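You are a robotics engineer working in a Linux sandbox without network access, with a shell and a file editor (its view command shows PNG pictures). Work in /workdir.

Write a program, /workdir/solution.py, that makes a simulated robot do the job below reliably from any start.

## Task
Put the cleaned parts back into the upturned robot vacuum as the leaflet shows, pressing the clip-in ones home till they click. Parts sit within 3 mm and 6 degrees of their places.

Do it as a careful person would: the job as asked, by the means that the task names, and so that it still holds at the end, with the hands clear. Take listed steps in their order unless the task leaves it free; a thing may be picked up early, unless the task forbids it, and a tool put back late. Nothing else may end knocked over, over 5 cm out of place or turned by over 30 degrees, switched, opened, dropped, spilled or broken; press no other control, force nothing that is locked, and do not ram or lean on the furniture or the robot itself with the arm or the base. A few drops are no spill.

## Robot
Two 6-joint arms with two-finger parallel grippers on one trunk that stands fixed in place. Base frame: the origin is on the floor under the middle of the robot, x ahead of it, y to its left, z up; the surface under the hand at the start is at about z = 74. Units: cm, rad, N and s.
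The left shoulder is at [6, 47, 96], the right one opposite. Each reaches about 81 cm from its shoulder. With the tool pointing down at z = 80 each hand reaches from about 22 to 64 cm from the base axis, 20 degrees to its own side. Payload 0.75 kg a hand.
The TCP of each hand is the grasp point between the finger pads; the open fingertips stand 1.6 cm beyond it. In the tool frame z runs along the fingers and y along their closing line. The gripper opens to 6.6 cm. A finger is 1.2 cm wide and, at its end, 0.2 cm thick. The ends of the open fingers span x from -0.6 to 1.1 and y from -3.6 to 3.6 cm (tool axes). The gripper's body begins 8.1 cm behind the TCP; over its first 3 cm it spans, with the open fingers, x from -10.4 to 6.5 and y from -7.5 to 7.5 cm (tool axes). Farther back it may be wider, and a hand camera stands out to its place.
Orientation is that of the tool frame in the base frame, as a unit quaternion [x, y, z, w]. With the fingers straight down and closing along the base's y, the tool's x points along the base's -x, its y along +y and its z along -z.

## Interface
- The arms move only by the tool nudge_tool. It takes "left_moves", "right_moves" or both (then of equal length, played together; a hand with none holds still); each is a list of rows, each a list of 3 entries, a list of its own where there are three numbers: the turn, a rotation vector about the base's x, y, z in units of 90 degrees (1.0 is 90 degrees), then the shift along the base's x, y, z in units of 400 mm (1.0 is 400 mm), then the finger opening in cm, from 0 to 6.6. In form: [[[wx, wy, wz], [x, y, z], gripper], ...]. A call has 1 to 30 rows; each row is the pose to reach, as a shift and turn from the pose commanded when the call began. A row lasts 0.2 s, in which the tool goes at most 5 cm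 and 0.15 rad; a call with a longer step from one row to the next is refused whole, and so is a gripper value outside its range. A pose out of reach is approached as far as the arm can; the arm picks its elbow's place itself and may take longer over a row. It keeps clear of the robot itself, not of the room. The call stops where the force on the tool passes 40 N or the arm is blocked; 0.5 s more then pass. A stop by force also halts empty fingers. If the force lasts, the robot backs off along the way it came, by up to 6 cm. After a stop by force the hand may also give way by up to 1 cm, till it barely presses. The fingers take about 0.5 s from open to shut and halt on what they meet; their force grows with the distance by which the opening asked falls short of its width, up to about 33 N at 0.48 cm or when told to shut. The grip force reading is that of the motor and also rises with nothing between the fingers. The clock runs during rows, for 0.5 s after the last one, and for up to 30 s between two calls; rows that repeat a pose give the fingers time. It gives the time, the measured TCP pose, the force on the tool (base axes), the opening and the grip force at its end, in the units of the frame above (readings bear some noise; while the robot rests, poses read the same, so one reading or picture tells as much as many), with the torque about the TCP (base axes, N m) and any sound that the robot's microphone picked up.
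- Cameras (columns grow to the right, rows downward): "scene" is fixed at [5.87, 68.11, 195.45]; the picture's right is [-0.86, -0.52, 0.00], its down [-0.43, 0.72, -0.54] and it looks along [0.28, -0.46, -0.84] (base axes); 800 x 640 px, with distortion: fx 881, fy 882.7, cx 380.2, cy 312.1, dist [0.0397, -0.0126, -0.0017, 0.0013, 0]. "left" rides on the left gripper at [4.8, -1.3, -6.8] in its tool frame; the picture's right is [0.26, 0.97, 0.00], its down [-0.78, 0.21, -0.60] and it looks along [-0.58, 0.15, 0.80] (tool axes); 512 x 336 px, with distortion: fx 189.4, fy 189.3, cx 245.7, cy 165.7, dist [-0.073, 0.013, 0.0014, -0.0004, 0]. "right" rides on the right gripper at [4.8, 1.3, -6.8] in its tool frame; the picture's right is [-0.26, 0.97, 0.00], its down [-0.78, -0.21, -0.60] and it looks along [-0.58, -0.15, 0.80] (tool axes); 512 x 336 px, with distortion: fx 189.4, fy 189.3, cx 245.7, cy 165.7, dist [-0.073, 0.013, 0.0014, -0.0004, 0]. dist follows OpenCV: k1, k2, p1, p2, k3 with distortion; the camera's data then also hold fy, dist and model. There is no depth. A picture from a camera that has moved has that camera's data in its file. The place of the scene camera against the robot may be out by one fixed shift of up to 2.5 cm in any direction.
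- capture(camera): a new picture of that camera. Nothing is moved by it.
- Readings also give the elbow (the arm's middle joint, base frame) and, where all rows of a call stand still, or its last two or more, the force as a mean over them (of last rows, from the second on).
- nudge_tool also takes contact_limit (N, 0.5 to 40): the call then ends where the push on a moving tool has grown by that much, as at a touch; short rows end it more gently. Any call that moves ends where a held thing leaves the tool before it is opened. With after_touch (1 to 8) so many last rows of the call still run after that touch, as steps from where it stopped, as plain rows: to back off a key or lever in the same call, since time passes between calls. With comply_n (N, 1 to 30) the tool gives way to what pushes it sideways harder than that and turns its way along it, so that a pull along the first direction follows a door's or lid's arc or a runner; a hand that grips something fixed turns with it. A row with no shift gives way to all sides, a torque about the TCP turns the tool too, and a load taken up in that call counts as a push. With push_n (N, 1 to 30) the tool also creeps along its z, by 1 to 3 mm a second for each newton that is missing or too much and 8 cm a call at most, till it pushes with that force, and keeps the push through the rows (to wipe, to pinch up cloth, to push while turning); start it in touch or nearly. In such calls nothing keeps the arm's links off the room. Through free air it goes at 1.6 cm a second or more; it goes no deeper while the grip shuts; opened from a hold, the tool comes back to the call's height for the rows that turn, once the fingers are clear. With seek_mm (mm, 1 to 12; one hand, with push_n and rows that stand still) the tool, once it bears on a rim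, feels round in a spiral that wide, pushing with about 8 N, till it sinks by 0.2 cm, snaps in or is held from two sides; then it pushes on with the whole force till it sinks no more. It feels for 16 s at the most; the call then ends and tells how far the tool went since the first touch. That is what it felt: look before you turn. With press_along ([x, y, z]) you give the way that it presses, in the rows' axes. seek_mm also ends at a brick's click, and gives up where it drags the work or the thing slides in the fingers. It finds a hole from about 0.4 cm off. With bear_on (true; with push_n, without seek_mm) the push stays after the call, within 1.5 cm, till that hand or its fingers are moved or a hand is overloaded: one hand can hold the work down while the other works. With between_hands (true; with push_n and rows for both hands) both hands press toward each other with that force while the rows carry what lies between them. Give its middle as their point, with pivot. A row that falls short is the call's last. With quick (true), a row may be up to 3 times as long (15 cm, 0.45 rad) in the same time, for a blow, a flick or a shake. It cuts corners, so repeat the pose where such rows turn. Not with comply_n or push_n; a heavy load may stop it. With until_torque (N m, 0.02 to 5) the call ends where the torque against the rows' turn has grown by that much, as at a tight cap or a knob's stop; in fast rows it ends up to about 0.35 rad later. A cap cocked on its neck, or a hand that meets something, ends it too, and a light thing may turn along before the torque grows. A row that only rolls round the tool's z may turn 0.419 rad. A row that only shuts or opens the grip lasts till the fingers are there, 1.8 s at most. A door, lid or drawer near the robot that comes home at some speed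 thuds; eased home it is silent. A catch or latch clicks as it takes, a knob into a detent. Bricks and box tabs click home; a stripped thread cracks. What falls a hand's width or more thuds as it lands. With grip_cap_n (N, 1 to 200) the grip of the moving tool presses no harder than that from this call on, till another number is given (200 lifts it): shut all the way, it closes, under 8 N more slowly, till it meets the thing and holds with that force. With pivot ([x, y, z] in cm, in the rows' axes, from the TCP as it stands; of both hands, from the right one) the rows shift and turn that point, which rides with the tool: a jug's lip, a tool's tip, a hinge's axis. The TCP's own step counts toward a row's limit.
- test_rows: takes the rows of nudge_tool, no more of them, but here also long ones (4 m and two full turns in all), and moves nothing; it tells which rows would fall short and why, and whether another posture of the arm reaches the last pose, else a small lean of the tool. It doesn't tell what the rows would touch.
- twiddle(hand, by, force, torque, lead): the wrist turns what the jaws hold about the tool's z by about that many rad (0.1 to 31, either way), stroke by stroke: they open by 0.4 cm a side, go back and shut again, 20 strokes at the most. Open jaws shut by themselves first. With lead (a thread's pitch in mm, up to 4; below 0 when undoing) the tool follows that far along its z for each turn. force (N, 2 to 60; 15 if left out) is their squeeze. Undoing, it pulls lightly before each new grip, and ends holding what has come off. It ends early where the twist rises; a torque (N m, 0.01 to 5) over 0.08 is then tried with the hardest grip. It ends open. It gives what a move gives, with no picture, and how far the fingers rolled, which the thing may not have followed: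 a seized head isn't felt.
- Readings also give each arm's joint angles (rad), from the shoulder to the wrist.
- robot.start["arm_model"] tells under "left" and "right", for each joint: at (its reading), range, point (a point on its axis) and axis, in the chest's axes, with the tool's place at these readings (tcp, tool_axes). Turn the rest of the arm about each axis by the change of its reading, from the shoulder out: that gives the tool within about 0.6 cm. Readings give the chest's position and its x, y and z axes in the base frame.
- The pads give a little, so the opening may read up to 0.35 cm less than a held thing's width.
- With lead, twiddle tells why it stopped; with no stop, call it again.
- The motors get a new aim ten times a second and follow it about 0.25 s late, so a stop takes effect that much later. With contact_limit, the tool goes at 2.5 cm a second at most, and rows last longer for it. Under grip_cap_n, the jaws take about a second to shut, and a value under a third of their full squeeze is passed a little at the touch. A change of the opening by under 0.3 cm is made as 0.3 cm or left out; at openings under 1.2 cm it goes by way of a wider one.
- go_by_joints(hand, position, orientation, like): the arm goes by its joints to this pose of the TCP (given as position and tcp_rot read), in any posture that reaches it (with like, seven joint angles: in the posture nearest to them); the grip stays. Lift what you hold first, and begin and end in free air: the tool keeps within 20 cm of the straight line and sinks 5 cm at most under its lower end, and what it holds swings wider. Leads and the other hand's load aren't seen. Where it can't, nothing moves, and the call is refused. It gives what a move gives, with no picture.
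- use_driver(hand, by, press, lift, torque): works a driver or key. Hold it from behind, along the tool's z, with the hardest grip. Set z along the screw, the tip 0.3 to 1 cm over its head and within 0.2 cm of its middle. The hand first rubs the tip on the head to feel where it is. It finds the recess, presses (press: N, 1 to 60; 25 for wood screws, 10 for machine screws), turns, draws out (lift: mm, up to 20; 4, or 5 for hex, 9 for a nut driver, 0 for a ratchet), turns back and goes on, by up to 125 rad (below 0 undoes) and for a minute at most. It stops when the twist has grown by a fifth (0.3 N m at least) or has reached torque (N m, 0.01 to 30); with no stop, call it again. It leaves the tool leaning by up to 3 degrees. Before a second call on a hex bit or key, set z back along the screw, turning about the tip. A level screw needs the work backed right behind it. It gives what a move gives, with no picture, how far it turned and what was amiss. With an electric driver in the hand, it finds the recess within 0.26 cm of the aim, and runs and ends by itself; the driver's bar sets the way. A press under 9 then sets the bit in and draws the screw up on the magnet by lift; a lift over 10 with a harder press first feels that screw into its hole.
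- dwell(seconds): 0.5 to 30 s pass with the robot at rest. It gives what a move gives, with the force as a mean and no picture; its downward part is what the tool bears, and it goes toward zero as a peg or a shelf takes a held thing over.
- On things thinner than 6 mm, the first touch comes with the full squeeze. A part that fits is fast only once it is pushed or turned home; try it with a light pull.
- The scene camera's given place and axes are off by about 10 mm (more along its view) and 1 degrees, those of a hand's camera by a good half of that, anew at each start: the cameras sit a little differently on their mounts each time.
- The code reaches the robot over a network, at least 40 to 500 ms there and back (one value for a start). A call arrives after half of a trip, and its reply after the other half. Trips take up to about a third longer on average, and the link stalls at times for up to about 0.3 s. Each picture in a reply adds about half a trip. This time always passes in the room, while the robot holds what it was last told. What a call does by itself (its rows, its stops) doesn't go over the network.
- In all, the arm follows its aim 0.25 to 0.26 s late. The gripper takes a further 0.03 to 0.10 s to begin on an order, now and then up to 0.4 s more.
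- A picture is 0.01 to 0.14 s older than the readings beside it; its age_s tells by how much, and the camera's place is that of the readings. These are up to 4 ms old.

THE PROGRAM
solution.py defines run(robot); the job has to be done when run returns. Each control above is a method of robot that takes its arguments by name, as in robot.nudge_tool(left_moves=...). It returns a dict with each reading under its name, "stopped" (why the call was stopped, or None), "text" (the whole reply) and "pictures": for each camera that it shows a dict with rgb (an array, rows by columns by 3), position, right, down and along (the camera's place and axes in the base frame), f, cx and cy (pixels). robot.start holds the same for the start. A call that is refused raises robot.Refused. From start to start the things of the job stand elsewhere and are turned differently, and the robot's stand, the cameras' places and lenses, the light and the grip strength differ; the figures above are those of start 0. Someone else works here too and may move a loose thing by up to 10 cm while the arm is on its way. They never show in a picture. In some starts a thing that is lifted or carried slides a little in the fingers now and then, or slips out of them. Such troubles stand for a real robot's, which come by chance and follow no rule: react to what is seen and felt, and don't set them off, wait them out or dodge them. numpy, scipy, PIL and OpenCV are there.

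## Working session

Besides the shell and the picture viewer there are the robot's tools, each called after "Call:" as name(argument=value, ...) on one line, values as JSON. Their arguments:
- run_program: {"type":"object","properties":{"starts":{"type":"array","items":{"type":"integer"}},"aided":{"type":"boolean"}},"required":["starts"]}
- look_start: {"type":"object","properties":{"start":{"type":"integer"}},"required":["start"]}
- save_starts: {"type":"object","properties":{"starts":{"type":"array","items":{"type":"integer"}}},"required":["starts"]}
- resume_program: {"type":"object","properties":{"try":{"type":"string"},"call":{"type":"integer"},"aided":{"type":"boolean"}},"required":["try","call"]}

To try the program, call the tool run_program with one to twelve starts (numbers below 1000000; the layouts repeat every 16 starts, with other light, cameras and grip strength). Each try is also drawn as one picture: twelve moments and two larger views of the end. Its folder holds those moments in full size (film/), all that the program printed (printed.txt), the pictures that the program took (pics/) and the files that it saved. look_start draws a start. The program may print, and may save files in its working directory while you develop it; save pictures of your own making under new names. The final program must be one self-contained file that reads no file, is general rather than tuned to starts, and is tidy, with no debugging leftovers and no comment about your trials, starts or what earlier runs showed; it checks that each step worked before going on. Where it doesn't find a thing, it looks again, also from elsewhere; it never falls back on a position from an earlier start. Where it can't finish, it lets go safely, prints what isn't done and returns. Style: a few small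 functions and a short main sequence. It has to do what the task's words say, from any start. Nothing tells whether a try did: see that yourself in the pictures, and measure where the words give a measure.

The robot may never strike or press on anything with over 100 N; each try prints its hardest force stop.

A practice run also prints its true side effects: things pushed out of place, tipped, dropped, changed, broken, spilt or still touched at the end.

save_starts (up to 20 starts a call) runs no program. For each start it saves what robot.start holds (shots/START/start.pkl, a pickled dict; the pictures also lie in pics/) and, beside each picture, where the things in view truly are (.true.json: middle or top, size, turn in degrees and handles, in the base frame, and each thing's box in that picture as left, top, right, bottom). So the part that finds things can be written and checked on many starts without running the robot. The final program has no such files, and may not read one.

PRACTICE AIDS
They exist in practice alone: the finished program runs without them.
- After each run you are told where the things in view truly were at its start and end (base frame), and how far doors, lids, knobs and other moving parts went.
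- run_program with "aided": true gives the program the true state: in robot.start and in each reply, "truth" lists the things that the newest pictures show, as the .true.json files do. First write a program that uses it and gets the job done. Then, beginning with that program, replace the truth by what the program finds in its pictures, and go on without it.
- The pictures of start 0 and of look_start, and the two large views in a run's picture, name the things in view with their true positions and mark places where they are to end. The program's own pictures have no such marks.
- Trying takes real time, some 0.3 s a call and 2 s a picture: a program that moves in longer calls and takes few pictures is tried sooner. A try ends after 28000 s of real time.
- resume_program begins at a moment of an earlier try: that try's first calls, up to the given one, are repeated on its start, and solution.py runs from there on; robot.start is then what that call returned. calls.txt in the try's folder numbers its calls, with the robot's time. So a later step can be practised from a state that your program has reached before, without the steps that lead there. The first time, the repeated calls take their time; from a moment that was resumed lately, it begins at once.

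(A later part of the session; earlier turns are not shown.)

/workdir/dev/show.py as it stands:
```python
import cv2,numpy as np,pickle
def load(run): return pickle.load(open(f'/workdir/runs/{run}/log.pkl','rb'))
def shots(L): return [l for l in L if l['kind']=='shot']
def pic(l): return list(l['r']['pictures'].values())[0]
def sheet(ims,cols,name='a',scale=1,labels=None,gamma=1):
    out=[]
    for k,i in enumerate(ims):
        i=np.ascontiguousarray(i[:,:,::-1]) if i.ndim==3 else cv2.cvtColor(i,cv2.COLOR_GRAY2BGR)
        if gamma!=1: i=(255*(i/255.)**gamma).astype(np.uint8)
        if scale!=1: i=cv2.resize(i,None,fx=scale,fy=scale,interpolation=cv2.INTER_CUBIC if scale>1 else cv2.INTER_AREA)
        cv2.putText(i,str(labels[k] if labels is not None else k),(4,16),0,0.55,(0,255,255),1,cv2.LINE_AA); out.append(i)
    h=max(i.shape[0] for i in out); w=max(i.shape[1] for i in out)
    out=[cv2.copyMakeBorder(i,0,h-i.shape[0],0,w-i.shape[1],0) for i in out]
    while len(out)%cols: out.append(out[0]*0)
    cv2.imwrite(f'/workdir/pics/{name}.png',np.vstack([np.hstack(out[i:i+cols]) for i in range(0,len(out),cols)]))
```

```bash
cd /workdir; cat src/i_find.py src/a_geometry.py
```

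```text
# ---------------------------------------------------------------- finding the parts

CELL = 0.3


class Part:
    """A part and where it lies; None while that is not known."""

    def __init__(self, kind):
        self.kind, self.place, self.last_seen = kind, None, None
        self.at_bay = self.clicked = self.seated = False

    def lose(self):
        self.last_seen, self.place = self.place[:3, 3], None

    @property
    def on_table(self):
        return self.place is not None and self.place[2, 3] < TABLE + 2.5

    @property
    def top(self):
        """A point in the middle of the side that is up."""
        size = self.kind.size
        return apply(self.place, size * Z) if self.place[2, 2] > 0.7 else apply(self.place, size * Z / 3) + size[0] / 2 * Z


class Bench:
    """What is known of the table: the vacuum, the parts, and the lines round all that lay on it at first."""

    def __init__(self, arms):
        self.arms, self.deck, self.home = {arm.side: arm for arm in arms}, None, None
        self.parts, self.load, self.bounds, self.surveys = [Part(step.kind) for step in STEPS], None, None, 0

    def use(self, side):
        """Hand over to this arm, with the other one out of its way."""
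        for arm in self.arms.values():
            if arm.side != side:
                arm.park()
        return self.arms[side]

    def holder(self, step):
        return next((part for part in self.parts if part.kind is step.within), None)

    def seat(self, step, like=None):
        """Where a step's part is to sit; of the two ways round, the one that is more like the given pose."""
        seat = (self.holder(step).place if step.within else self.deck) @ step.seat
        return seat if like is None or like[:3, 0] @ seat[:3, 0] > 0 or len(step.kind.turns) == 1 else seat @ spin(Z, 180)

    def obstacles(self, *but):
        return [(HULL, self.deck)] + [(part.kind.shape, part.place) for part in self.parts if part.place is not None and part not in but]

    def room(self, points, *but):
        return np.min([shape.room(apply(inv(place), points)) for shape, place in self.obstacles(*but)], axis=0)

    def hiders(self, picture, *but):
        return [(shape, T, 0.0) for shape, T in self.obstacles(*but)[1:] if np.linalg.norm(T[:3, 3] - picture.place[:3, 3]) < 50]

    def mark_bounds(self):
        shapes = [(CASING, self.deck), *self.obstacles()[1:]]
        self.bounds = ConvexHull(np.vstack([apply(place, shape.rows[:, :3])[:, :2] for shape, place in shapes])).equations

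    def inset(self, points):
        """How far the table surely reaches all round these points."""
        return -(points[..., :2] @ self.bounds[:, :2].T + self.bounds[:, 2]).max(-1)

    def ground(self, point):
        """The height of the table or the deck under a point."""
        return TABLE + DECK_HEIGHT * (np.linalg.norm(point[:2] - self.deck[:2, 3]) < RADIUS + 0.8)

    @property
    def clicks(self):
        return sum(arm.clicks for arm in self.arms.values())

    @property
    def casing(self):
        return [(CASING, self.deck, 0.0)]


def resting(place, shift=1.0, turn=8.0):
    """The information matrix for a loose part: level on the table, but maybe propped up on the vacuum."""
    return lying(place, shift, turn) if place[2, 3] < TABLE + 2.5 else loose((shift, shift, 0.4), (5, 5, turn), place)


def top_view(pictures, points, hiders):
    """For each picture, which of these points it shows from above, their colours, and how much they count."""
    for picture in pictures:
        steep = unit(picture.place[:3, 3] - points)[:, 2]
        near = np.flatnonzero(steep > 0.6)
        seen, px = picture.shows(points[near], hiders)
        x, y = np.round(px[seen]).astype(int).T
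        yield near[seen], picture.rgb[y, x], np.float32(steep[near[seen]] ** 6)


def tone_map(views, tone, grid):
    like, total = np.zeros((2, grid.size // 3))
    for cells, rgb, weight in views:
        like[cells] += likeness(rgb, TONES[tone], 1.3)[0] * weight
        total[cells] += weight
    return np.float32(like / (total + 1e-6)).reshape(grid.shape[:2])


def footprint(size, turn):
    """A template that asks for a rectangle's tone within it and against that tone around it."""
    line = steps(np.ceil((np.hypot(*size) / 2 + 1.5) / CELL) * CELL, CELL)
    out = (np.abs(apply(spin(Z, -turn), lattice(line, line, [0]))[:, :2]) - np.array(size) / 2).max(1).reshape(len(line), -1)
    inner, ring = out < 0, (out > 0.5) & (out < 1.4)
    return np.float32(inner / inner.sum() - ring / ring.sum())


def candidates(kind, rest, tones, grid, count):
    """Places where the map of the kind's tone looks most like its footprint."""
    size = np.abs(rest[:2, :3]) @ kind.size if kind.blob is None else kind.blob
    turns = np.arange(0, 180, 12)
    scores = np.array([cv2.filter2D(tones, -1, footprint(size, turn), borderType=cv2.BORDER_REPLICATE) for turn in turns])
    best = scores.max(0)
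    for _ in range(count):
        at = np.unravel_index(best.argmax(), best.shape)
        if best[at] < 0.08:
            return
        yield pose(grid[at]) @ spin(Z, turns[scores[:, at[0], at[1]].argmax()]) @ rest
        best[np.linalg.norm(grid - grid[at], axis=-1) < max(size) / 2 + 1] = 0


def good_views(kind, place, pictures, hiders):
    """The pictures that show most of a part, the best first."""
    points = apply(place, lattice(*[np.linspace(-0.5, 0.5, 3)] * 2, (0.5, 1)) * kind.size)
    shares = [picture.shows(points, hiders)[0].mean() for picture in pictures]
    worth = [share ** 2 * unit(p.place[:3, 3] - place[:3, 3])[2] / np.linalg.norm(p.place[:3, 3] - place[:3, 3])
             for p, share in zip(pictures, shares)]
    return [pictures[k] for k in np.argsort(worth)[::-1] if shares[k] > 0.6 and worth[k] > 0.4 * max(worth)][:3]


def blueness(place, pictures):
    """How blue the floor of one half of the cassette looks. That of the half for the filters bears a white label."""
    points, shades = apply(place, lattice(steps(2, 0.5) + 2.93, steps(1.5, 0.5), [0.3])), [0.5]
    for picture in pictures:
        seen, px = picture.shows(points, [(CASSETTE.shape, place, 0.0)])
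        shades += list(likeness(picture.sample(px[None])[0], TONES[STEEL], 1.3)[0][seen])
    return np.mean(shades)


def examine(kind, place, pictures, hiders, span=0.6, turns=(0,)):
    """Fit a part in the picture that shows it best, and judge that fit by the others too. None if none shows it."""
    views = good_views(kind, place, pictures, hiders)
    if not views:
        return None
    fit = views[0].search(kind.shape, place, resting(place), span, turns, hiders)
    fits = [fit] + [picture.fit(kind.shape, fit.place, lying(fit.place, 0.25, 2), hiders, (4, 3, 2)) for picture in views[1:]]
    fit.quality = sum(f.quality * f.amount for f in fits) / (sum(f.amount for f in fits) + 1e-6) / kind.usual
    if kind is CASSETTE and blueness(fit.place, views) > blueness(fit.place @ spin(Z, 180), views):
        fit.place = fit.place @ spin(Z, 180)
    return fit


def overlap(kind, place, other):
    points = apply(inv(other.place) @ place, lattice(*[(-0.3, 0, 0.3)] * 2, [0.5]) * kind.size)
    return np.any(np.all(np.abs(points - other.kind.size * Z / 2) < other.kind.size / 2 + [0, 0, 1], axis=1))


def stands_out(bench, kind, place, picture):
    """Whether a fit on the deck rests there and covers some of the plain deck, so that it isn't just a dark bay."""
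    points = apply(place, lattice(*[np.linspace(-0.4, 0.4, 5)] * 2, (0.2, 0.8)) * kind.size)
    eye, local = (apply(inv(bench.deck), p) for p in (picture.place[:3, 3], points))
    behind = eye + (local - eye) * eye[2] / (eye[2] - local[:, 2:])
    plain = np.all([(np.abs(behind[:, :2] - np.mean(bay, 1)) > np.ptp(bay, axis=1) / 2 + 0.3).any(1) for bay in BAYS], axis=0)
    seen, px = picture.shows(points[plain])
    covered = likeness(picture.sample(px[None])[0], TONES[DARK], 1.3)[0][seen] if seen.any() else np.zeros(1)
    return kind.tone != DARK or (local[:, 2].min() < 2.2 and plain.mean() > 0.3 and covered.mean() > 0.6)


def sightings(bench, kinds, pictures, ground):
    """Fits for parts of these kinds that lie on the table, or on the deck if that is the ground."""
    eyes, views = np.array([picture.place[:2, 3] for picture in pictures]), {}
    xs, ys = (np.arange(low - 24, high + 30, CELL) for low, high in zip(eyes.min(0), eyes.max(0)))
    grid = lattice(xs, ys, [ground]).reshape(len(xs), len(ys), 3)
    for kind, rest in [(kind, rest) for kind in kinds for rest in kind.rests]:
        height = round(np.abs(rest[2, :3]) @ kind.size - 0.3)
        if height not in views:
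            views[height] = list(top_view(pictures, grid.reshape(-1, 3) + height * Z, bench.casing))
        for place in candidates(kind, rest, tone_map(views[height], kind.tone, grid), grid, 8 if kind.tone == DARK else 4):
            fit = examine(kind, place, pictures, bench.casing, 1.2, kind.doubt(rest))
            if fit is not None and fit.quality > 0.65 and bench.ground(fit.place[:3, 3]) == ground:
                if ground == TABLE or stands_out(bench, kind, fit.place, good_views(kind, place, pictures, bench.casing)[0]):
                    yield fit, kind


def take_stock(bench, pictures):
    """Bring the loose parts' places up to date, and look for those whose place isn't known."""
    for part in bench.parts:
        if part.on_table:
            fit = examine(part.kind, part.place, pictures, bench.casing + bench.hiders(pictures[0], part))
            if fit is not None and fit.quality > 0.55:
                part.place = fit.place
            elif fit is not None:
                part.lose()
    missing = [part for part in bench.parts if part.place is None]
    fallen = {part.kind for part in missing if part.last_seen is not None and part.last_seen[2] > TABLE + 3}
    found = [*sightings(bench, {part.kind for part in missing}, pictures, TABLE), *sightings(bench, fallen, pictures, TABLE + DECK_HEIGHT)]
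    for fit, kind in sorted(found, key=lambda pair: -pair[0].quality):
        wanted = [part for part in missing if part.kind is kind and part.place is None]
        if wanted and not any(overlap(kind, fit.place, other) for other in bench.parts if other.place is not None):
            wanted[0].place = fit.place
    return found


def photograph(bench, side, targets, distance):
    """Pictures of these points, from above."""
    arm, pictures = bench.use(side), []
    arm.opening = WIDE
    for target in targets:
        choices = [arm.facing(target, distance + more, 0, pitch) for more in (0, 7) for pitch in (5, 15, 25, 35, 45, -10, -25)]
        choices = [T for T in choices if strain(side, T) < 6 and STAND.room(apply(T, np.r_[BODY, finger_points(WIDE)])).min() > 2]
        if choices:
            arm.travel(choices[0])
            pictures.append(arm.look())
    return pictures


def survey(bench):
    """Look over the whole table on both sides of the vacuum; each later time from closer by and from other places."""
    pictures, again = [], bench.surveys > 0
    middle = bench.deck[:3, 3] - DECK_HEIGHT * Z + again * 3 * NOISE[bench.surveys] * [1, 1, 0]
    around = [(x, y) for k, y in enumerate((52, 36, 21)) for x in (-15, 2, 19)[::1 - 2 * (k % 2)]] + [(-19, 5)]
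    for side in SHOULDER:
        pictures += photograph(bench, side, [middle + (x, -MIRROR[side] * y, 0) for x, y in around], 25 if again else 30)
    bench.surveys += 1
    take_stock(bench, pictures)


def nearer_side(point):
    return "left" if point[1] > 0 else "right"


def look_around(bench, point, offsets, distance):
    pictures = photograph(bench, nearer_side(point), np.array(offsets) + (*point[:2], bench.ground(point)), distance)
    if pictures:
        take_stock(bench, pictures)


def locate(bench, part):
    """Look where a part lies now. What has gone from its place is sought close by, and this part then all over the table."""
    if part.on_table:
        look_around(bench, part.place[:3, 3], [(0, 0, 0)], 22)
    for other in bench.parts:
        for offsets in ([(0, 0, 0)], [(6, 8, 0), (6, -8, 0), (-7, 0, 0)]):
            if other.place is None and other.last_seen is not None:
                look_around(bench, other.last_seen, offsets, 26)
        if other is not part:
            other.last_seen = None
    if part.place is None:
        survey(bench)
    if part.place is None:
        raise Trouble(f"the {part.kind.name} was not found")
"""Put the cleaned parts back into the upturned robot vacuum, in the leaflet's order.

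Lengths are in cm and poses are 4 x 4 matrices. Everything is found by fitting edge models to the pictures.
"""
import cv2
import numpy as np
from scipy.optimize import least_squares
from scipy.spatial import ConvexHull

X, Y, Z = np.eye(3)


class Trouble(Exception):
    """A step did not work out."""


# ---------------------------------------------------------------- poses

def unit(v):
    return v / (np.linalg.norm(v, axis=-1, keepdims=True) + 1e-12)


def pose(at=(0, 0, 0), turn=np.eye(3)):
    T = np.eye(4)
    T[:3, :3], T[:3, 3] = turn, at
    return T


def twist(x):
    return pose(x[:3], cv2.Rodrigues(np.array(x[3:], float))[0])


def untwist(T):
    R = T[:3, :3]
    sine = np.array([R[2, 1] - R[1, 2], R[0, 2] - R[2, 0], R[1, 0] - R[0, 1]]) / 2
    angle = np.arctan2(np.linalg.norm(sine), (np.trace(R) - 1) / 2)
    return np.r_[T[:3, 3], unit(sine) * angle if angle < 3 else cv2.Rodrigues(R.copy())[0][:, 0]]


def spin(axis, degrees):
    return twist(np.r_[0, 0, 0, np.radians(degrees) * np.asarray(axis)])


def inv(T):
    return pose(-T[:3, :3].T @ T[:3, 3], T[:3, :3].T)


def apply(T, points):
    return np.asarray(points) @ T[:3, :3].T + T[:3, 3]


def raised(T, height):
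    return pose(height * Z) @ T


def turned(T, degrees, pivot=np.zeros(3)):
    """The pose turned about the vertical through a point of its own."""
    return pose(apply(T, pivot)) @ spin(Z, degrees) @ pose(-apply(T, pivot)) @ T


def apart(A, B):
    """Distance and angle (degrees) between two poses."""
    x = untwist(inv(A) @ B)
    return np.linalg.norm(x[:3]), np.degrees(np.linalg.norm(x[3:]))


def heading(T):
    return np.degrees(np.arctan2(T[1, 0], T[0, 0]))


def loose(shift, turn, T=np.eye(4)):
    """Information matrix of a pose T that may be off by so many cm and degrees, along the axes that T is given in."""
    axes = np.kron(np.eye(2), T[:3, :3])
    return axes.T @ np.diag(1 / np.r_[np.broadcast_to(shift, 3), np.radians(np.broadcast_to(turn, 3))] ** 2) @ axes


def hinged(shift, turn, T):
    """Like loose, but the turns are about the origin of the frame that T is given in."""
    lever = np.eye(6)
    lever[:3, 3:] = np.cross(T[:3, 3] @ T[:3, :3], np.eye(3)).T
    return lever.T @ loose(shift, turn, T) @ lever


def lying(T, shift=1.0, turn=8.0):
    """The information matrix for a thing that lies on a level surface of known height."""
    return loose((shift, shift, 0.15), (0.7, 0.7, turn), T)


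def both(half, middle=0.0):
    return middle - half, middle + half


def lattice(xs, ys, zs):
    return np.stack(np.meshgrid(xs, ys, zs, indexing="ij"), -1).reshape(-1, 3).astype(float)


def steps(half, step):
    return np.arange(-half, half + step / 2, step)
```

```bash
cd /workdir; cat src/b_vision.py; cat dev/replay.py dev/episodes.py
```

```text
# ---------------------------------------------------------------- edge models

SOLID, ROUND, MARK = range(3)   # a corner of a body, a mere outline, a line drawn on a face
BLACK, DARK, HOLLOW, PALE, WHITE, ANY, BLUE, STEEL, SLATE, TEAL, GREEN, YELLOW, ORANGE, RED = range(14)
# Least and most brightness against the table, hue, saturation, and whether it is brighter than what lies around it.
TONES = np.array([
    (0, 0.25, 185, 0, -1), (0, 0.45, 185, 0, -1), (0, 0.6, 185, 0, -1), (0.3, 1.5, 185, 0, 0), (0.35, 1.6, 185, 0, 1),
    (0, 9, 0, -1, 0), (0.1, 0.9, 192, 0.28, 0), (0.1, 0.95, 175, 0.16, 0), (0.1, 1.1, 175, 0.1, 0),
    (0.1, 0.9, 148, 0.19, 0), (0.1, 0.9, 79, 0.26, 0), (0.15, 1.1, 18, 0.3, 0), (0.15, 1, 352.5, 0.35, 0), (0.1, 0.9, 331.5, 0.44, 0)])


class Shape:
    """Points along a body's edges, and the convex lumps (sets of planes) that it is made of."""

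    def __init__(self, step=0.25):
        self.step, self.rows, self.lumps = step, np.zeros((0, 16)), []

    def add(self, points, along, n1, n2, radius, kind, tone, gap):
        """A row holds a point, the edge's direction, its two faces' normals, its rounding, kind, tone and spacing."""
        columns = [np.broadcast_to(c, points.shape) for c in (points, along, n1, n2)]
        self.rows = np.vstack([self.rows, np.hstack(columns + [np.tile([radius, kind, tone, gap], (len(points), 1))])])
        return self

    def count(self, length, least):
        return max(least, round(length / self.step))

    def line(self, a, b, n1, n2, radius, kind, tone):
        a, b = np.array(a, float), np.array(b, float)
        length = np.linalg.norm(b - a)
        trim = min(0.12, length / 4)
        n = self.count(length - 2 * trim, 1)
        s = trim + (length - 2 * trim) * (np.arange(n)[:, None] + 0.5) / n
        return self.add(a + unit(b - a) * s, unit(b - a), n1, n2, radius, kind, tone, length / n)

    def ring(self, frame, size, z, radius, kind, tone, face=1):
        n = self.count(2 * np.pi * size, 12)
        a = 2 * np.pi * np.arange(n)[:, None] / n
        u, v, w = frame[:3, :3].T
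        out = np.cos(a) * u + np.sin(a) * v
        return self.add(frame[:3, 3] + out * (size - radius) + w * (z - face * radius), np.cross(w, out),
                        face * w, out, radius, kind, tone, 2 * np.pi * size / n)

    def patch(self, x, y, z, tone, frame=pose()):
        for k, (u, v) in enumerate(((x, y), (y, x))):
            for side in (0, 1):
                a = np.full((2, 3), float(z))
                a[:, k], a[:, 1 - k] = u, v[side]
                self.line(*apply(frame, a), frame[:3, 2], frame[:3, 1 - k] * (2 * side - 1), 0, MARK, tone)
        return self

    def box(self, x, y, z, radius, tone, kind=SOLID):
        core = np.array([x, y, z], float) + [radius, -radius]
        for k, si, sj in np.ndindex(3, 2, 2):
            i, j, a = (k + 1) % 3, (k + 2) % 3, np.zeros((2, 3))
            a[:, k], a[:, i], a[:, j] = core[k], core[i, si], core[j, sj]
            self.line(*a, np.eye(3)[i] * (2 * si - 1), np.eye(3)[j] * (2 * sj - 1), radius, kind, tone)
        return self.block(x, y, z, 0.03 + 0.3 * radius)

    def drum(self, frame, size, z, radius, tone, rims=(0, 1)):
        u, v, w = frame[:3, :3].T
        for end in rims:
            self.ring(frame, size, z[end], radius, SOLID, tone, 2 * end - 1)
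        for n1, n2 in ((u, v), (v, -u), (-u, -v), (-v, u)):
            self.line(frame[:3, 3] + w * (z[0] + radius), frame[:3, 3] + w * (z[1] - radius), n1, n2, size, ROUND, tone)
        a = np.arange(12)[:, None] * np.pi / 6
        normals = np.r_[np.cos(a) * u + np.sin(a) * v, [-w, w]]
        far = np.r_[[0.965 * size] * 12, -z[0], z[1]] - 0.03 - 0.3 * radius
        self.lumps.append(np.c_[normals, far + normals @ frame[:3, 3]])
        return self

    def block(self, x, y, z, shrink=0.0):
        ends = np.array([x, y, z], float)
        self.lumps.append(np.c_[np.r_[-np.eye(3), np.eye(3)], np.r_[-ends[:, 0], ends[:, 1]] - shrink])
        return self

    def hull(self, points, shrink=0.0):
        planes = np.unique(ConvexHull(points).equations.round(5), axis=0)
        self.lumps.append(np.c_[planes[:, :3], -planes[:, 3] - shrink])
        return self

    def facets(self, points, tone):
        hull = ConvexHull(points)
        normals = hull.equations[:, :3]
        for (i, k), j in np.ndenumerate(hull.neighbors):
            if j > i and normals[i] @ normals[j] < 0.999:
                self.line(*points[np.delete(hull.simplices[i], k)], normals[i], normals[j], 0, ROUND, tone)
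        return self.hull(points, 0.03)

    def hides(self, eye, points, margin=0.0):
        hidden, rays = np.zeros(len(points), bool), points - eye
        for planes in self.lumps:
            room = (planes[:, 3] + margin - planes[:, :3] @ eye)[:, None]
            rate = planes[:, :3] @ rays.T
            t = room / np.where(np.abs(rate) < 1e-9, 1e-9, rate)
            hidden |= np.where(rate < 0, t, 0).max(0) < np.where(rate >= 0, t, 1).min(0)
        return hidden

    def room(self, points):
        """About how far the points lie outside the body."""
        return np.min([(points @ planes[:, :3].T - planes[:, 3]).max(-1) for planes in self.lumps], axis=0)

    def extent(self):
        return np.linalg.norm(self.rows[:, :3], axis=1).max() + 1 if len(self.rows) else np.inf

    def outline(self, T, others=()):
        """Rows seen by a camera that has the body at T; for every row its point, outward way and whether it is outline."""
        p, along, n1, n2 = self.rows[:, :12].reshape(-1, 4, 3).transpose(1, 0, 2)
        radius, kind = self.rows[:, 12], self.rows[:, 13]
        eye = inv(T)[:3, 3]
        view = unit(p - eye)
        f1, f2 = (n1 * view).sum(1) < 0, (n2 * view).sum(1) < 0
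        out = np.cross(along, p - eye)
        grown = radius / np.sqrt(np.clip(1 - radius ** 2 / ((out ** 2).sum(1) + 1e-9), 0.3, 1))
        out = unit(out) * np.where((out * np.where((kind == MARK)[:, None], n2, n1 + n2)).sum(1) < 0, -1, 1)[:, None]
        rim = (f1 != f2) & (kind != MARK)
        at = p + np.where(rim[:, None], out * grown[:, None], unit(n1 + n2) * radius[:, None])
        seen = np.where(kind == MARK, (n1 * view).sum(1) < -0.15, rim | (f1 & f2 & (kind == SOLID)))
        seen = np.flatnonzero(seen & (apply(T, at)[:, 2] > 1.5))
        seen = seen[~self.hides(eye, at[seen])]
        for other, place, margin in others:
            to = inv(place)
            seen = seen[~other.hides(to[:3, 3], apply(to @ T, at[seen]), margin)]
        return seen, at, out, rim | (kind == MARK)


def likeness(rgb, tone, lenient=1.0):
    """How well colours match a tone (0 to 1), and how strongly they show it."""
    least, most, hue, full, bright = tone
    total = rgb.sum(-1) + 0.05
    u, v = (rgb[..., 0] - rgb[..., 2]) / total, (2 * rgb[..., 1] - rgb[..., 0] - rgb[..., 2]) / total / 1.732
    along = u * np.cos(np.radians(hue)) + v * np.sin(np.radians(hue))
    across = v * np.cos(np.radians(hue)) - u * np.sin(np.radians(hue))
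    coloured = ((along - np.clip(along, 0.62 * full / lenient, 1.5 * full * max(1, lenient - 0.3))) / (0.15 * full + 1e-6)) ** 2
    coloured += (across / (0.012 + 0.07 * np.abs(along)) / lenient) ** 2
    grey = np.maximum(np.hypot(along - 0.02, across) - 0.03, 0) ** 2 / (0.03 * lenient ** 2) ** 2
    off = (total / 3 - np.clip(total / 3, least, most)) ** 2 / 0.1 ** 2 + np.where(full > 0, coloured, grey * (full == 0))
    return np.exp(-0.5 * off), np.where(full > 0, along, bright * total / 3)


def table_white(rgb):
    """The colour of the table, taken as the bright end of the picture's greys."""
    px = np.float32(rgb[::3, ::3].reshape(-1, 3))
    px = px[np.ptp(px, axis=1) < 0.22 * px.max(1)]
    level = px.mean(1)
    low, high = np.percentile(level, [80, 97])
    return np.median(px[(level >= low) & (level <= high)], axis=0)


class Picture:
    """A picture in units of the table's white, with the camera's place and the things that block its view."""

    def __init__(self, data, white, place=None):
        self.f, self.c = np.array([data["f"], data.get("fy", data["f"])]), np.array([data["cx"], data["cy"]])
        self.dist, self.place, self.blocks, self.maps = np.array(data.get("dist", np.zeros(5))), place, [], {}
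        if place is None:
            u, _, v = np.linalg.svd(np.array([data["right"], data["down"], data["along"]]).T)
            self.place = pose(data["position"], u @ v)
        self.rgb = cv2.GaussianBlur(np.float32(data["rgb"]), (0, 0), 0.7) / np.float32(white)

    def project(self, points):
        xy = points[..., :2] / np.maximum(points[..., 2:], 0.3)
        x, y = xy[..., 0], xy[..., 1]
        r2 = np.minimum(x * x + y * y, 3.5)
        k1, k2, p1, p2, k3 = self.dist
        xy = xy * (1 + r2 * (k1 + r2 * (k2 + r2 * k3)))[..., None]
        xy += np.stack([2 * p1 * x * y + p2 * (r2 + 2 * x * x), p1 * (r2 + 2 * y * y) + 2 * p2 * x * y], -1)
        return xy * self.f + self.c

    def inside(self, px, border=3):
        return np.all((px > border) & (px < np.array(self.rgb.shape[1::-1]) - 1 - border), axis=-1)

    def sample(self, px):
        return cv2.remap(self.rgb, np.float32(px), None, cv2.INTER_LINEAR, borderMode=cv2.BORDER_REPLICATE)

    def seen_from_camera(self, place, others):
        to = inv(self.place)
        return to @ place, [(shape, to @ T, margin) for shape, T, margin in [*self.blocks, *others]]

    def probe(self, shape, T, others, reach):
        """Look for each edge point along its normal: places (pixels), their scores, and how the pose moves them."""
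        seen, at, out, rim = shape.outline(T, others)
        px = self.project(apply(T, at[seen]))
        seen, px = seen[self.inside(px)], px[self.inside(px)]
        if len(seen) < 6:
            return None
        at, out, rim, rows = at[seen], out[seen], rim[seen], shape.rows[seen]
        along = self.project(apply(T, at + 0.01 * rows[:, 3:6])) - px
        share = np.minimum(1, np.linalg.norm(along, axis=1) * 25 * rows[:, 15]) * np.where(rim, 1, 0.3)
        along = unit(along)
        normal = along[:, ::-1] * [1, -1]
        normal *= np.sign(((self.project(apply(T, at + 0.01 * out)) - px) * normal).sum(1))[:, None]
        offsets = np.arange(-reach - 2, reach + 3)
        grid = px[:, None] + offsets[:, None] * normal[:, None]
        rgb = sum(self.sample(grid + k * along[:, None]) for k in (-1.3, 0, 1.3)) / 3
        jump = np.linalg.norm(rgb[:, 2:] - rgb[:, :-2], axis=2)
        a, b, c = jump[:, :-2], jump[:, 1:-1], jump[:, 2:]
        where = offsets[2:-2] + np.clip(0.5 * (a - c) / np.minimum(a - 2 * b + c, -1e-6), -0.5, 0.5)
        inner, outer = rgb[:, :-4], rgb[:, 4:]
        contrast = b / (0.1 + (inner + outer).mean(2) / 2)
        score = (b >= a) * (b > c) * contrast ** 2 / (contrast ** 2 + 0.15 ** 2) * self.inside(grid[:, 2:-2], 1)
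        tone = TONES[rows[:, 14].astype(int)].T[:, :, None]
        (own, strong), (beyond, weak) = likeness(inner, tone, 1.7), likeness(outer, tone, 1.7)
        score *= own * np.where(rim[:, None], np.where(strong >= weak, 1, 0.15), 0.8 * beyond)
        slope = np.stack([((self.project(apply(T, at + 0.001 * e)) - px) * normal).sum(1) for e in np.eye(3)], 1) * 1000
        return dict(J=np.c_[slope, np.cross(at, slope)], where=where, score=score, share=share, seen=seen, px=px, normal=normal)

    def fit(self, shape, expected, info, others=(), reaches=(10, 5, 3, 2), start=None):
        """Pull a shape onto the picture's edges, held by the prior (expected, info)."""
        T0, others = self.seen_from_camera(expected, others)
        T = T0 if start is None else inv(self.place) @ start
        for reach in reaches:
            found = self.probe(shape, T, others, reach)
            if found is None:
                return Fit(expected, 0.0, 0.0, np.zeros((6, 6)))
            J, x, off = found["J"], np.zeros(6), untwist(inv(T0) @ T)
            for width in np.array([0.6, 0.45, 0.35, 0.3]) * reach + 0.2:
                where, weight = nearest_edges(found, J @ x, width)
                H = 2 * (J.T * weight) @ J
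                x = np.linalg.solve(H + info, 2 * (J.T * weight) @ where - info @ off)
            T = T @ twist(x)
        amount = found["share"].sum()
        return Fit(self.place @ T, nearest_edges(found, J @ x, 1.0)[1].sum() / amount, amount, H)

    def edge_maps(self, spread):
        """For eight directions, how near each pixel is to an edge that runs that way."""
        if spread not in self.maps:
            gx, gy = (cv2.Sobel(self.rgb, cv2.CV_32F, i, 1 - i, scale=0.25) for i in (1, 0))
            level = 0.1 + cv2.blur(self.rgb, (5, 5)).mean(2)
            slopes = [np.linalg.norm(gx * np.cos(a) + gy * np.sin(a), axis=2) / level for a in np.arange(8) * np.pi / 8]
            edges = [np.float32(np.maximum(slopes[k] - 2 * slopes[k - 4], 0)) ** 2 for k in range(8)]
            edges = [cv2.dilate(e / (e + 0.12 ** 2), np.ones((spread, spread))) for e in edges]
            self.maps[spread] = np.float16([cv2.GaussianBlur(e, (0, 0), spread / 2.5) for e in edges])
        return self.maps[spread]

    def sweep(self, shape, place, shifts, spread, others=()):
        """How well the shape's outline meets edges at each of these shifts (in its own axes)."""
        T, others = self.seen_from_camera(place, others)
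        seen, at, _, rim = shape.outline(T, others)
        seen = seen[rim[seen] & self.inside(self.project(apply(T, at[seen])))]
        seen = seen[::max(1, len(seen) // 120)]
        if len(seen) < 6:
            return np.zeros(len(shifts))
        points, maps = apply(T, at[seen]), self.edge_maps(spread)
        way = self.project(apply(T, at[seen] + 0.01 * shape.rows[seen, 3:6])) - self.project(points)
        bins = np.round(np.arctan2(way[:, 0], -way[:, 1]) * 8 / np.pi).astype(int) % 8
        px = np.round(self.project(points + (shifts @ T[:3, :3].T)[:, None])).astype(int)
        return maps[bins, px[..., 1].clip(0, maps.shape[1] - 1), px[..., 0].clip(0, maps.shape[2] - 1)].mean(1, float)

    def search(self, shape, place, info, span, turns, others=(), tries=3):
        """Fit a shape that may lie up to span cm to the side of the given place, and be turned by any of these turns."""
        pixel = np.linalg.norm(place[:3, 3] - self.place[:3, 3]) / self.f[0]
        grid = steps(np.ceil(span / 3 / pixel) * 3 * pixel, 3 * pixel)
        shifts, starts = lattice(grid, grid, [0]), []
        for turn in turns:
            T = turned(place, turn, (shape.rows[:, :3].min(0) + shape.rows[:, :3].max(0)) / 2)
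            score = self.sweep(shape, T, shifts @ T[:3, :3], 5, others)
            starts.append((score.max(), pose(shifts[score.argmax()]) @ T))
        starts = [T for _, T in sorted(starts, key=lambda s: -s[0])[:tries]]
        return max((self.fit(shape, T, info, others, (8, 5, 3, 2)) for T in starts), key=lambda fit: fit.quality)

    def shows(self, points, others=()):
        """Which of these points of the room are in the picture and not hidden, and their pixels."""
        local = apply(inv(self.place), points)
        px = self.project(local)
        seen = self.inside(px) & (local[:, 2] > 0.55 * np.linalg.norm(local, axis=1))
        for shape, place, margin in [*self.blocks, *others]:
            to = inv(place)
            seen[seen] = ~shape.hides(apply(to, self.place[:3, 3]), apply(to, points[seen]), margin)
        return seen, px


class Fit:
    """A pose, the share of the visible edges that agree with it, their amount, and the information they give."""

    def __init__(self, place, quality, amount, info):
        self.place, self.quality, self.amount, self.info = place, quality, amount, info


def nearest_edges(found, guess, width):
    weight = found["score"] * np.exp(-0.5 * ((found["where"] - guess[:, None]) / width) ** 2)
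    best = weight.argmax(1)[:, None]
    return np.take_along_axis(found["where"], best, 1)[:, 0], np.take_along_axis(weight, best, 1)[:, 0] * found["share"]
from lib import *
import collections
EP=pickle.load(open('episodes.pkl','rb'))
def true_in_deck(l,kind,near):
    c=[t for t in l['r']['truth'] if t['name'].split()[-1]==kind.name.split()[-1] and (t['name'].split()[0]==kind.name.split()[0] or 'filter' not in t['name'])]
    v=[t for t in l['r']['truth'] if t['name']=='robot vacuum']
    if c and v:
        t=min(c,key=lambda t:np.linalg.norm(np.array(t['centre'])-near)); D=pose(v[0]['centre'][:2]+[81.])@spin(Z,v[0]['yaw'])
        return apply(inv(D),t['centre']),t['tilt']
def replay(which=None,verbose=False):
    R=collections.defaultdict(list)
    for e in EP:
        if which and not any(w in e['kind'] for w in which): continue
        k=KINDS[e['kind']]; g=k.grasps[e['grasp']]; arm=FakeArm(e['side']); arm.tool=e['tool']; arm.width=e['w']; part=Part(k); part.place=e['pre'][1]
        ld=Load(arm,part,g); nominal=ld.held
        for i,l in enumerate(e['pics']):
            p=logpic(l); arm.tool=l['tool']; arm.width=l['w']; deck=[T for n,T in l['fits'] if n=='deck']; hid=[]
            if deck:
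                st=min([s for s in STEPS if s.kind is k],key=lambda s:np.linalg.norm((deck[0]@s.seat-ld.place)[:2,3]))
                hid=[(st.walls,deck[0]@st.seat,0.0)]
            f=ld.check(p,hid,0.17 if i and i%2==0 else 0.05)
            tr=deck and true_in_deck(l,k,ld.place[:3,3])
            if tr:
                row=[]
                for H in (nominal,twist(l['old'])@inv(g.tool),ld.held):
                    T=inv(deck[0])@l['tool']@H; row.append(np.r_[apply(T,k.size*Z/2)-tr[0],np.degrees(np.arccos(min(1,T[2,2])))-tr[1]%90])
                R[e['kind']+' %.1f'%g.width,min(i,3)].append(row)
                if verbose: print(e['run'],l['n'],i,'q%.2f'%(f.quality/k.usual),'nom',row[0].round(2),'old',row[1].round(2),'new',row[2].round(2),'tilt',tr[1],'dev',(untwist(ld.held@g.tool)*np.r_[1,1,1,[57.3]*3]).round(1))
    for key,v in sorted(R.items()):
        v=np.array(v); v=v-np.median(v[:,0],0)*[0,0,1,0]*(abs(np.median(v[:,0,2]))>0.3)
        rms=lambda a:'xy %.2f z %.2f t %.1f'%(np.sqrt((a[:,:2]**2).sum(1).mean()),np.sqrt((a[:,2]**2).mean()),np.sqrt((a[:,3]**2).mean()))
        if key[1]<3: print('%-20s %d n%2d'%(*key,len(v)),'| nom',rms(v[:,0]),'| old',rms(v[:,1]),'| new',rms(v[:,2]))
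if __name__=='__main__': replay([a for a in sys.argv[1:] if a!='-v'],'-v' in sys.argv)
"""collect every held-part episode (pictures and truth) into episodes.pkl"""
from lib import *
import re
EP=[]
for run in [r.split('/')[-2] for r in sorted(glob.glob('../runs/01[5-9]_*/log.pkl'))]:
    L=load(run); chk={}
    for l in open(f'../runs/{run}/trace.txt'):
        m=re.search(r'^\[(\d+)\] check n\d q([\d.]+) w([\d.]+) held \[(.*?)\] \[(.*?)\]',l)
        if m: chk[int(m[1])]=np.array((m[4]+' '+m[5]).split(),float)*np.r_[1,1,1,[np.pi/180]*3]
    pre=None; ep=None; bench=None
    for l in L:
        if 'bench' in l: bench=l['bench']
        if l['call']=='nudge_tool' and 'grip_cap_n' in l['args'] and 'tool' in l: ep=dict(run=run,n=l['n'],tool=l['tool'],w=l['r'][l['side']+'_gripper_width'],pre=pre,pics=[],side=l['side'],bench=bench); EP.append(ep)
        if l['call']=='capture' and 'fits' in l:
            if l['n'] in chk and ep:
                nm,T=l['fits'][0]
                if not ep['pics']:
                    G=inv(inv(l['tool'])@T)@twist(chk[l['n']]); ep['kind']=nm; ep['grasp']=int(np.argmin([sum(apart(G,g.tool)*np.array([10,1])) for g in KINDS[nm].grasps]))
                ep['pics'].append({k:v for k,v in l.items() if k!='bench'}|dict(old=chk[l['n']]))
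            elif l['fits'][-1][0]!='deck': pre=l['fits'][-1]
    del L
EP=[e for e in EP if e['pics'] and e['pre'] and e['pre'][0]==e['kind']]
for e in EP: e['pics']=e['pics'][:5]
pickle.dump(EP,open('episodes.pkl','wb')); print(len(EP))
```

```bash
cd /workdir/dev; cat lib.py | head -80; cat build.sh; time python3 replay.py
```

```text
"""dev: load the source modules into one namespace, plus log helpers"""
import glob,pickle,sys,os,time
for _f in sorted(glob.glob('/workdir/src/[a-z]_*.py')): exec(compile(open(_f).read(),_f,'exec'))
from show import *
from scipy.spatial.transform import Rotation
np.set_printoptions(precision=3,suppress=True,linewidth=200)
def reading_(r,side): return pose(r[side+'_position'],Rotation.from_quat(r[side+'_tcp_rot']).as_matrix())
def drawfit(p,shape,place,img=None,s=1,others=(),gamma=0.65):
    if img is None: img=cv2.resize((255*np.clip(p.rgb*0.75,0,1)**gamma).astype(np.uint8),None,fx=s,fy=s,interpolation=cv2.INTER_CUBIC)
    T,o=p.seen_from_camera(place,others); f=p.probe(shape,T,o,2)
    if f is None: return img
    w=nearest_edges(f,np.zeros(len(f['px'])),1.0)[1]
    for x,w,sh in zip(f['px'],w,f['share']):
        q=((x+0.5)*s-0.5).round().astype(int); cv2.circle(img,(int(q[0]),int(q[1])),0 if s<2.5 else 1,(0,255,0) if w>0.25*sh else (255,0,0),-1)
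    return img
def cropfit(p,shape,place,size=250,others=(),half=None):
    T=inv(p.place)@place; px=p.project(apply(T,shape.rows[:,:3])); px=px[p.inside(px,-30)]
    if len(px)==0: return np.zeros((size,size,3),np.uint8)
    c=(px.min(0)+px.max(0))/2; h=half or np.ptp(px,axis=0).max()*0.6+5; s=size/(2*h)
    M=np.array([[s,0,size/2-s*c[0]],[0,s,size/2-s*c[1]]]); img=cv2.warpAffine((255*np.clip(p.rgb*0.75,0,1)**0.65).astype(np.uint8),M,(size,size),flags=cv2.INTER_CUBIC)
    T,o=p.seen_from_camera(place,others); f=p.probe(shape,T,o,2)
    if f is None: return img
    w=nearest_edges(f,np.zeros(len(f['px'])),1.0)[1]
    for x,w,sh in zip(f['px'],w,f['share']):
        q=(M@np.r_[x,1]).round().astype(int); cv2.circle(img,(int(q[0]),int(q[1])),1,(0,255,0) if w>0.25*sh else (255,0,0),-1)
    return img
KN={'battery pack':BATTERY,'battery cover':COVER,'roller guard':GUARD,'dust cassette':CASSETTE,'foam filter':FOAM,'pleated filter':PLEATED,'cassette lid':LID,'side brush':BRUSH,'swivel caster':CASTER,'drive wheel unit':WHEEL}
def logpic(l):
    d=dict(l['r']['pic']); d['rgb']=cv2.imdecode(np.frombuffer(d['png'],np.uint8),1)
    p=Picture(d,l['white'],l['place']); p.blocks=[(finger_lumps(l['w']),l['tool'],0.1)]; p.n=l['n']; p.raw=d['rgb']; p.tool=l['tool']; p.truth=l['r'].get('truth',[]); return p
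def logpics(run,a=0,b=10**9): return [logpic(l) for l in load(run) if l['call']=='capture' and 'place' in l and a<=l['n']<=b]
class FakeArm:
    def __init__(s,side): s.side=side
_B=Bench
def Bench(arms,deck):
    b=_B(arms); b.deck=b.home=deck; return b
def bench_at(L,n):
    s=[x['bench'] for x in L if 'bench' in x and x['n']<=n][-1]; b=Bench([FakeArm('left'),FakeArm('right')],s['deck']); b.bounds=s.get('bounds')
    for p,(nm,T,seated) in zip(b.parts,s['parts']): p.place,p.seated=T,seated
    for a in b.arms.values(): a.parked=False
    return b
KINDS={k.name:k for k in globals().copy().values() if isinstance(k,Kind)}
def overlay(run,ns,cols=2,s=1.5,name='a',L=None,draw=True):
    L=L or load(run); ims=[]; lab=[]
    for l in L:
        if l['n'] in ns and l['call']=='capture' and 'place' in l:
            p=logpic(l); img=drawfit(p,Shape().ring(pose(),.01,0,0,MARK,ANY),pose((0,0,-999)),s=s); fits=l.get('fits',[]) if draw else []
            for nm,T in fits:
                oth=[(KINDS[n].shape,U,0.1) for n,U in fits if n!='deck'] if nm=='deck' else []
                img=drawfit(p,DECK if nm=='deck' else KINDS[nm].shape,T,img,s=s,others=oth)
            ims.append(img); lab.append(l['n'])
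    sheet(ims,cols,name,labels=lab)
def moves(run,a,b,L=None):
    L=L or load(run); prev=None
    for l in L:
        if not a-1<=l['n']<=b or l['call']!='nudge_tool' or 'tool' not in l: continue
        s=l['side']; r=l['r']; tip=apply(l['tool'],TIP*Z); mv=np.array(l['args'][s+'_moves'][-1][1])*40; c=np.delete(r[s+'_joint angles'],2)
        if prev is not None: print(l['n'],len(l['args'][s+'_moves']),'cmd',mv.round(2),'mv',(tip-prev[0]).round(2),'tip',tip.round(2),'dq',np.degrees(c-prev[1]).round(1),'F',r[s+'_ft_force'])
        prev=tip,c
#!/bin/bash
# build.sh [dev tail files...]
cd /workdir; cat src/[a-z]_*.py "$@" > solution.py; python3 -c "import ast;ast.parse(open('solution.py').read())" && wc -l solution.py
battery cover 5.0    1 n14 | nom xy 0.13 z 0.15 t 1.2 | old xy 0.10 z 0.07 t 0.6 | new xy 0.10 z 0.07 t 0.6
battery cover 5.0    2 n13 | nom xy 0.84 z 0.28 t 0.8 | old xy 0.79 z 0.28 t 0.6 | new xy 0.79 z 0.28 t 0.6
battery pack 3.8     1 n14 | nom xy 0.09 z 0.06 t 0.9 | old xy 0.07 z 0.04 t 0.5 | new xy 0.07 z 0.04 t 0.5
battery pack 3.8     2 n12 | nom xy 0.10 z 0.09 t 0.7 | old xy 0.06 z 0.04 t 0.4 | new xy 0.06 z 0.04 t 0.4
cassette lid 5.6     1 n12 | nom xy 0.16 z 0.16 t 1.2 | old xy 0.13 z 0.12 t 0.9 | new xy 0.13 z 0.12 t 0.9
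cassette lid 5.6     2 n11 | nom xy 0.16 z 0.14 t 1.9 | old xy 0.32 z 0.10 t 1.4 | new xy 0.25 z 0.11 t 1.3
dust cassette 0.2    1 n 9 | nom xy 1.28 z 0.34 t 2.7 | old xy 1.31 z 0.15 t 0.5 | new xy 1.31 z 0.15 t 0.5
dust cassette 0.2    2 n 9 | nom xy 1.33 z 0.32 t 2.9 | old xy 1.34 z 0.17 t 0.5 | new xy 1.34 z 0.17 t 0.5
dust cassette 5.6    1 n 3 | nom xy 0.16 z 0.09 t 0.3 | old xy 0.23 z 0.06 t 0.1 | new xy 0.22 z 0.06 t 0.1
dust cassette 5.6    2 n 3 | nom xy 0.12 z 0.13 t 1.0 | old xy 0.26 z 0.15 t 0.6 | new xy 0.33 z 0.23 t 1.0
foam filter 4.6      1 n 5 | nom xy 0.14 z 0.24 t 1.0 | old xy 0.30 z 0.57 t 4.1 | new xy 0.30 z 0.58 t 1.8
foam filter 4.6      2 n 5 | nom xy 0.25 z 0.26 t 5.9 | old xy 0.37 z 0.70 t 5.5 | new xy 0.34 z 0.65 t 7.7
foam filter 5.2      1 n 6 | nom xy 0.13 z 0.31 t 1.7 | old xy 0.31 z 0.50 t 4.0 | new xy 0.31 z 0.50 t 4.0
foam filter 5.2      2 n 4 | nom xy 0.18 z 0.32 t 10.6 | old xy 0.42 z 0.52 t 14.7 | new xy 0.38 z 0.56 t 16.5
green roller 2.6     1 n13 | nom xy 0.08 z 0.14 t 24.4 | old xy 0.06 z 0.07 t 24.3 | new xy 0.06 z 0.07 t 24.3
green roller 2.6     2 n13 | nom xy 0.08 z 0.12 t 0.6 | old xy 0.09 z 0.09 t 0.7 | new xy 0.08 z 0.08 t 1.1
pleated filter 4.6   1 n 7 | nom xy 0.11 z 0.26 t 0.2 | old xy 0.11 z 0.06 t 0.6 | new xy 0.11 z 0.06 t 0.6
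pleated filter 4.6   2 n 7 | nom xy 0.10 z 0.22 t 0.8 | old xy 0.11 z 0.05 t 0.6 | new xy 0.11 z 0.05 t 0.6
pleated filter 5.2   1 n 3 | nom xy 0.43 z 0.48 t 2.3 | old xy 0.45 z 0.08 t 0.5 | new xy 0.45 z 0.08 t 0.5
pleated filter 5.2   2 n 3 | nom xy 0.45 z 0.45 t 3.1 | old xy 0.45 z 0.07 t 0.6 | new xy 0.45 z 0.07 t 0.6
red roller 2.6       1 n14 | nom xy 0.08 z 0.12 t 0.8 | old xy 0.06 z 0.05 t 0.6 | new xy 0.06 z 0.05 t 0.6
red roller 2.6       2 n12 | nom xy 0.07 z 0.13 t 0.9 | old xy 0.06 z 0.11 t 0.6 | new xy 0.05 z 0.06 t 0.6
roller guard 0.8     1 n15 | nom xy 0.11 z 0.05 t 0.4 | old xy 0.06 z 0.07 t 0.4 | new xy 0.06 z 0.07 t 0.4
roller guard 0.8     2 n15 | nom xy 0.12 z 0.18 t 1.0 | old xy 0.05 z 0.12 t 0.5 | new xy 0.06 z 0.12 t 0.5
side brush 2.2       1 n14 | nom xy 0.12 z 0.09 t 0.6 | old xy 0.12 z 0.09 t 1.2 | new xy 0.12 z 0.09 t 1.2
side brush 2.2       2 n14 | nom xy 0.14 z 0.14 t 3.2 | old xy 0.14 z 0.14 t 1.6 | new xy 0.14 z 0.14 t 1.6
swivel caster 3.1    1 n11 | nom xy 0.10 z 0.27 t 0.7 | old xy 0.16 z 0.14 t 1.3 | new xy 0.16 z 0.14 t 1.3
swivel caster 3.1    2 n11 | nom xy 0.15 z 0.26 t 0.4 | old xy 0.15 z 0.13 t 2.4 | new xy 0.15 z 0.13 t 2.4
wheel unit 1.9       1 n15 | nom xy 0.14 z 0.20 t 1.3 | old xy 0.12 z 0.12 t 1.6 | new xy 0.11 z 0.13 t 1.5
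wheel unit 1.9       2 n15 | nom xy 0.14 z 0.20 t 2.5 | old xy 0.14 z 0.19 t 2.6 | new xy 0.13 z 0.18 t 1.8
real	0m38.205s
user	0m37.964s
sys	0m0.396s
```

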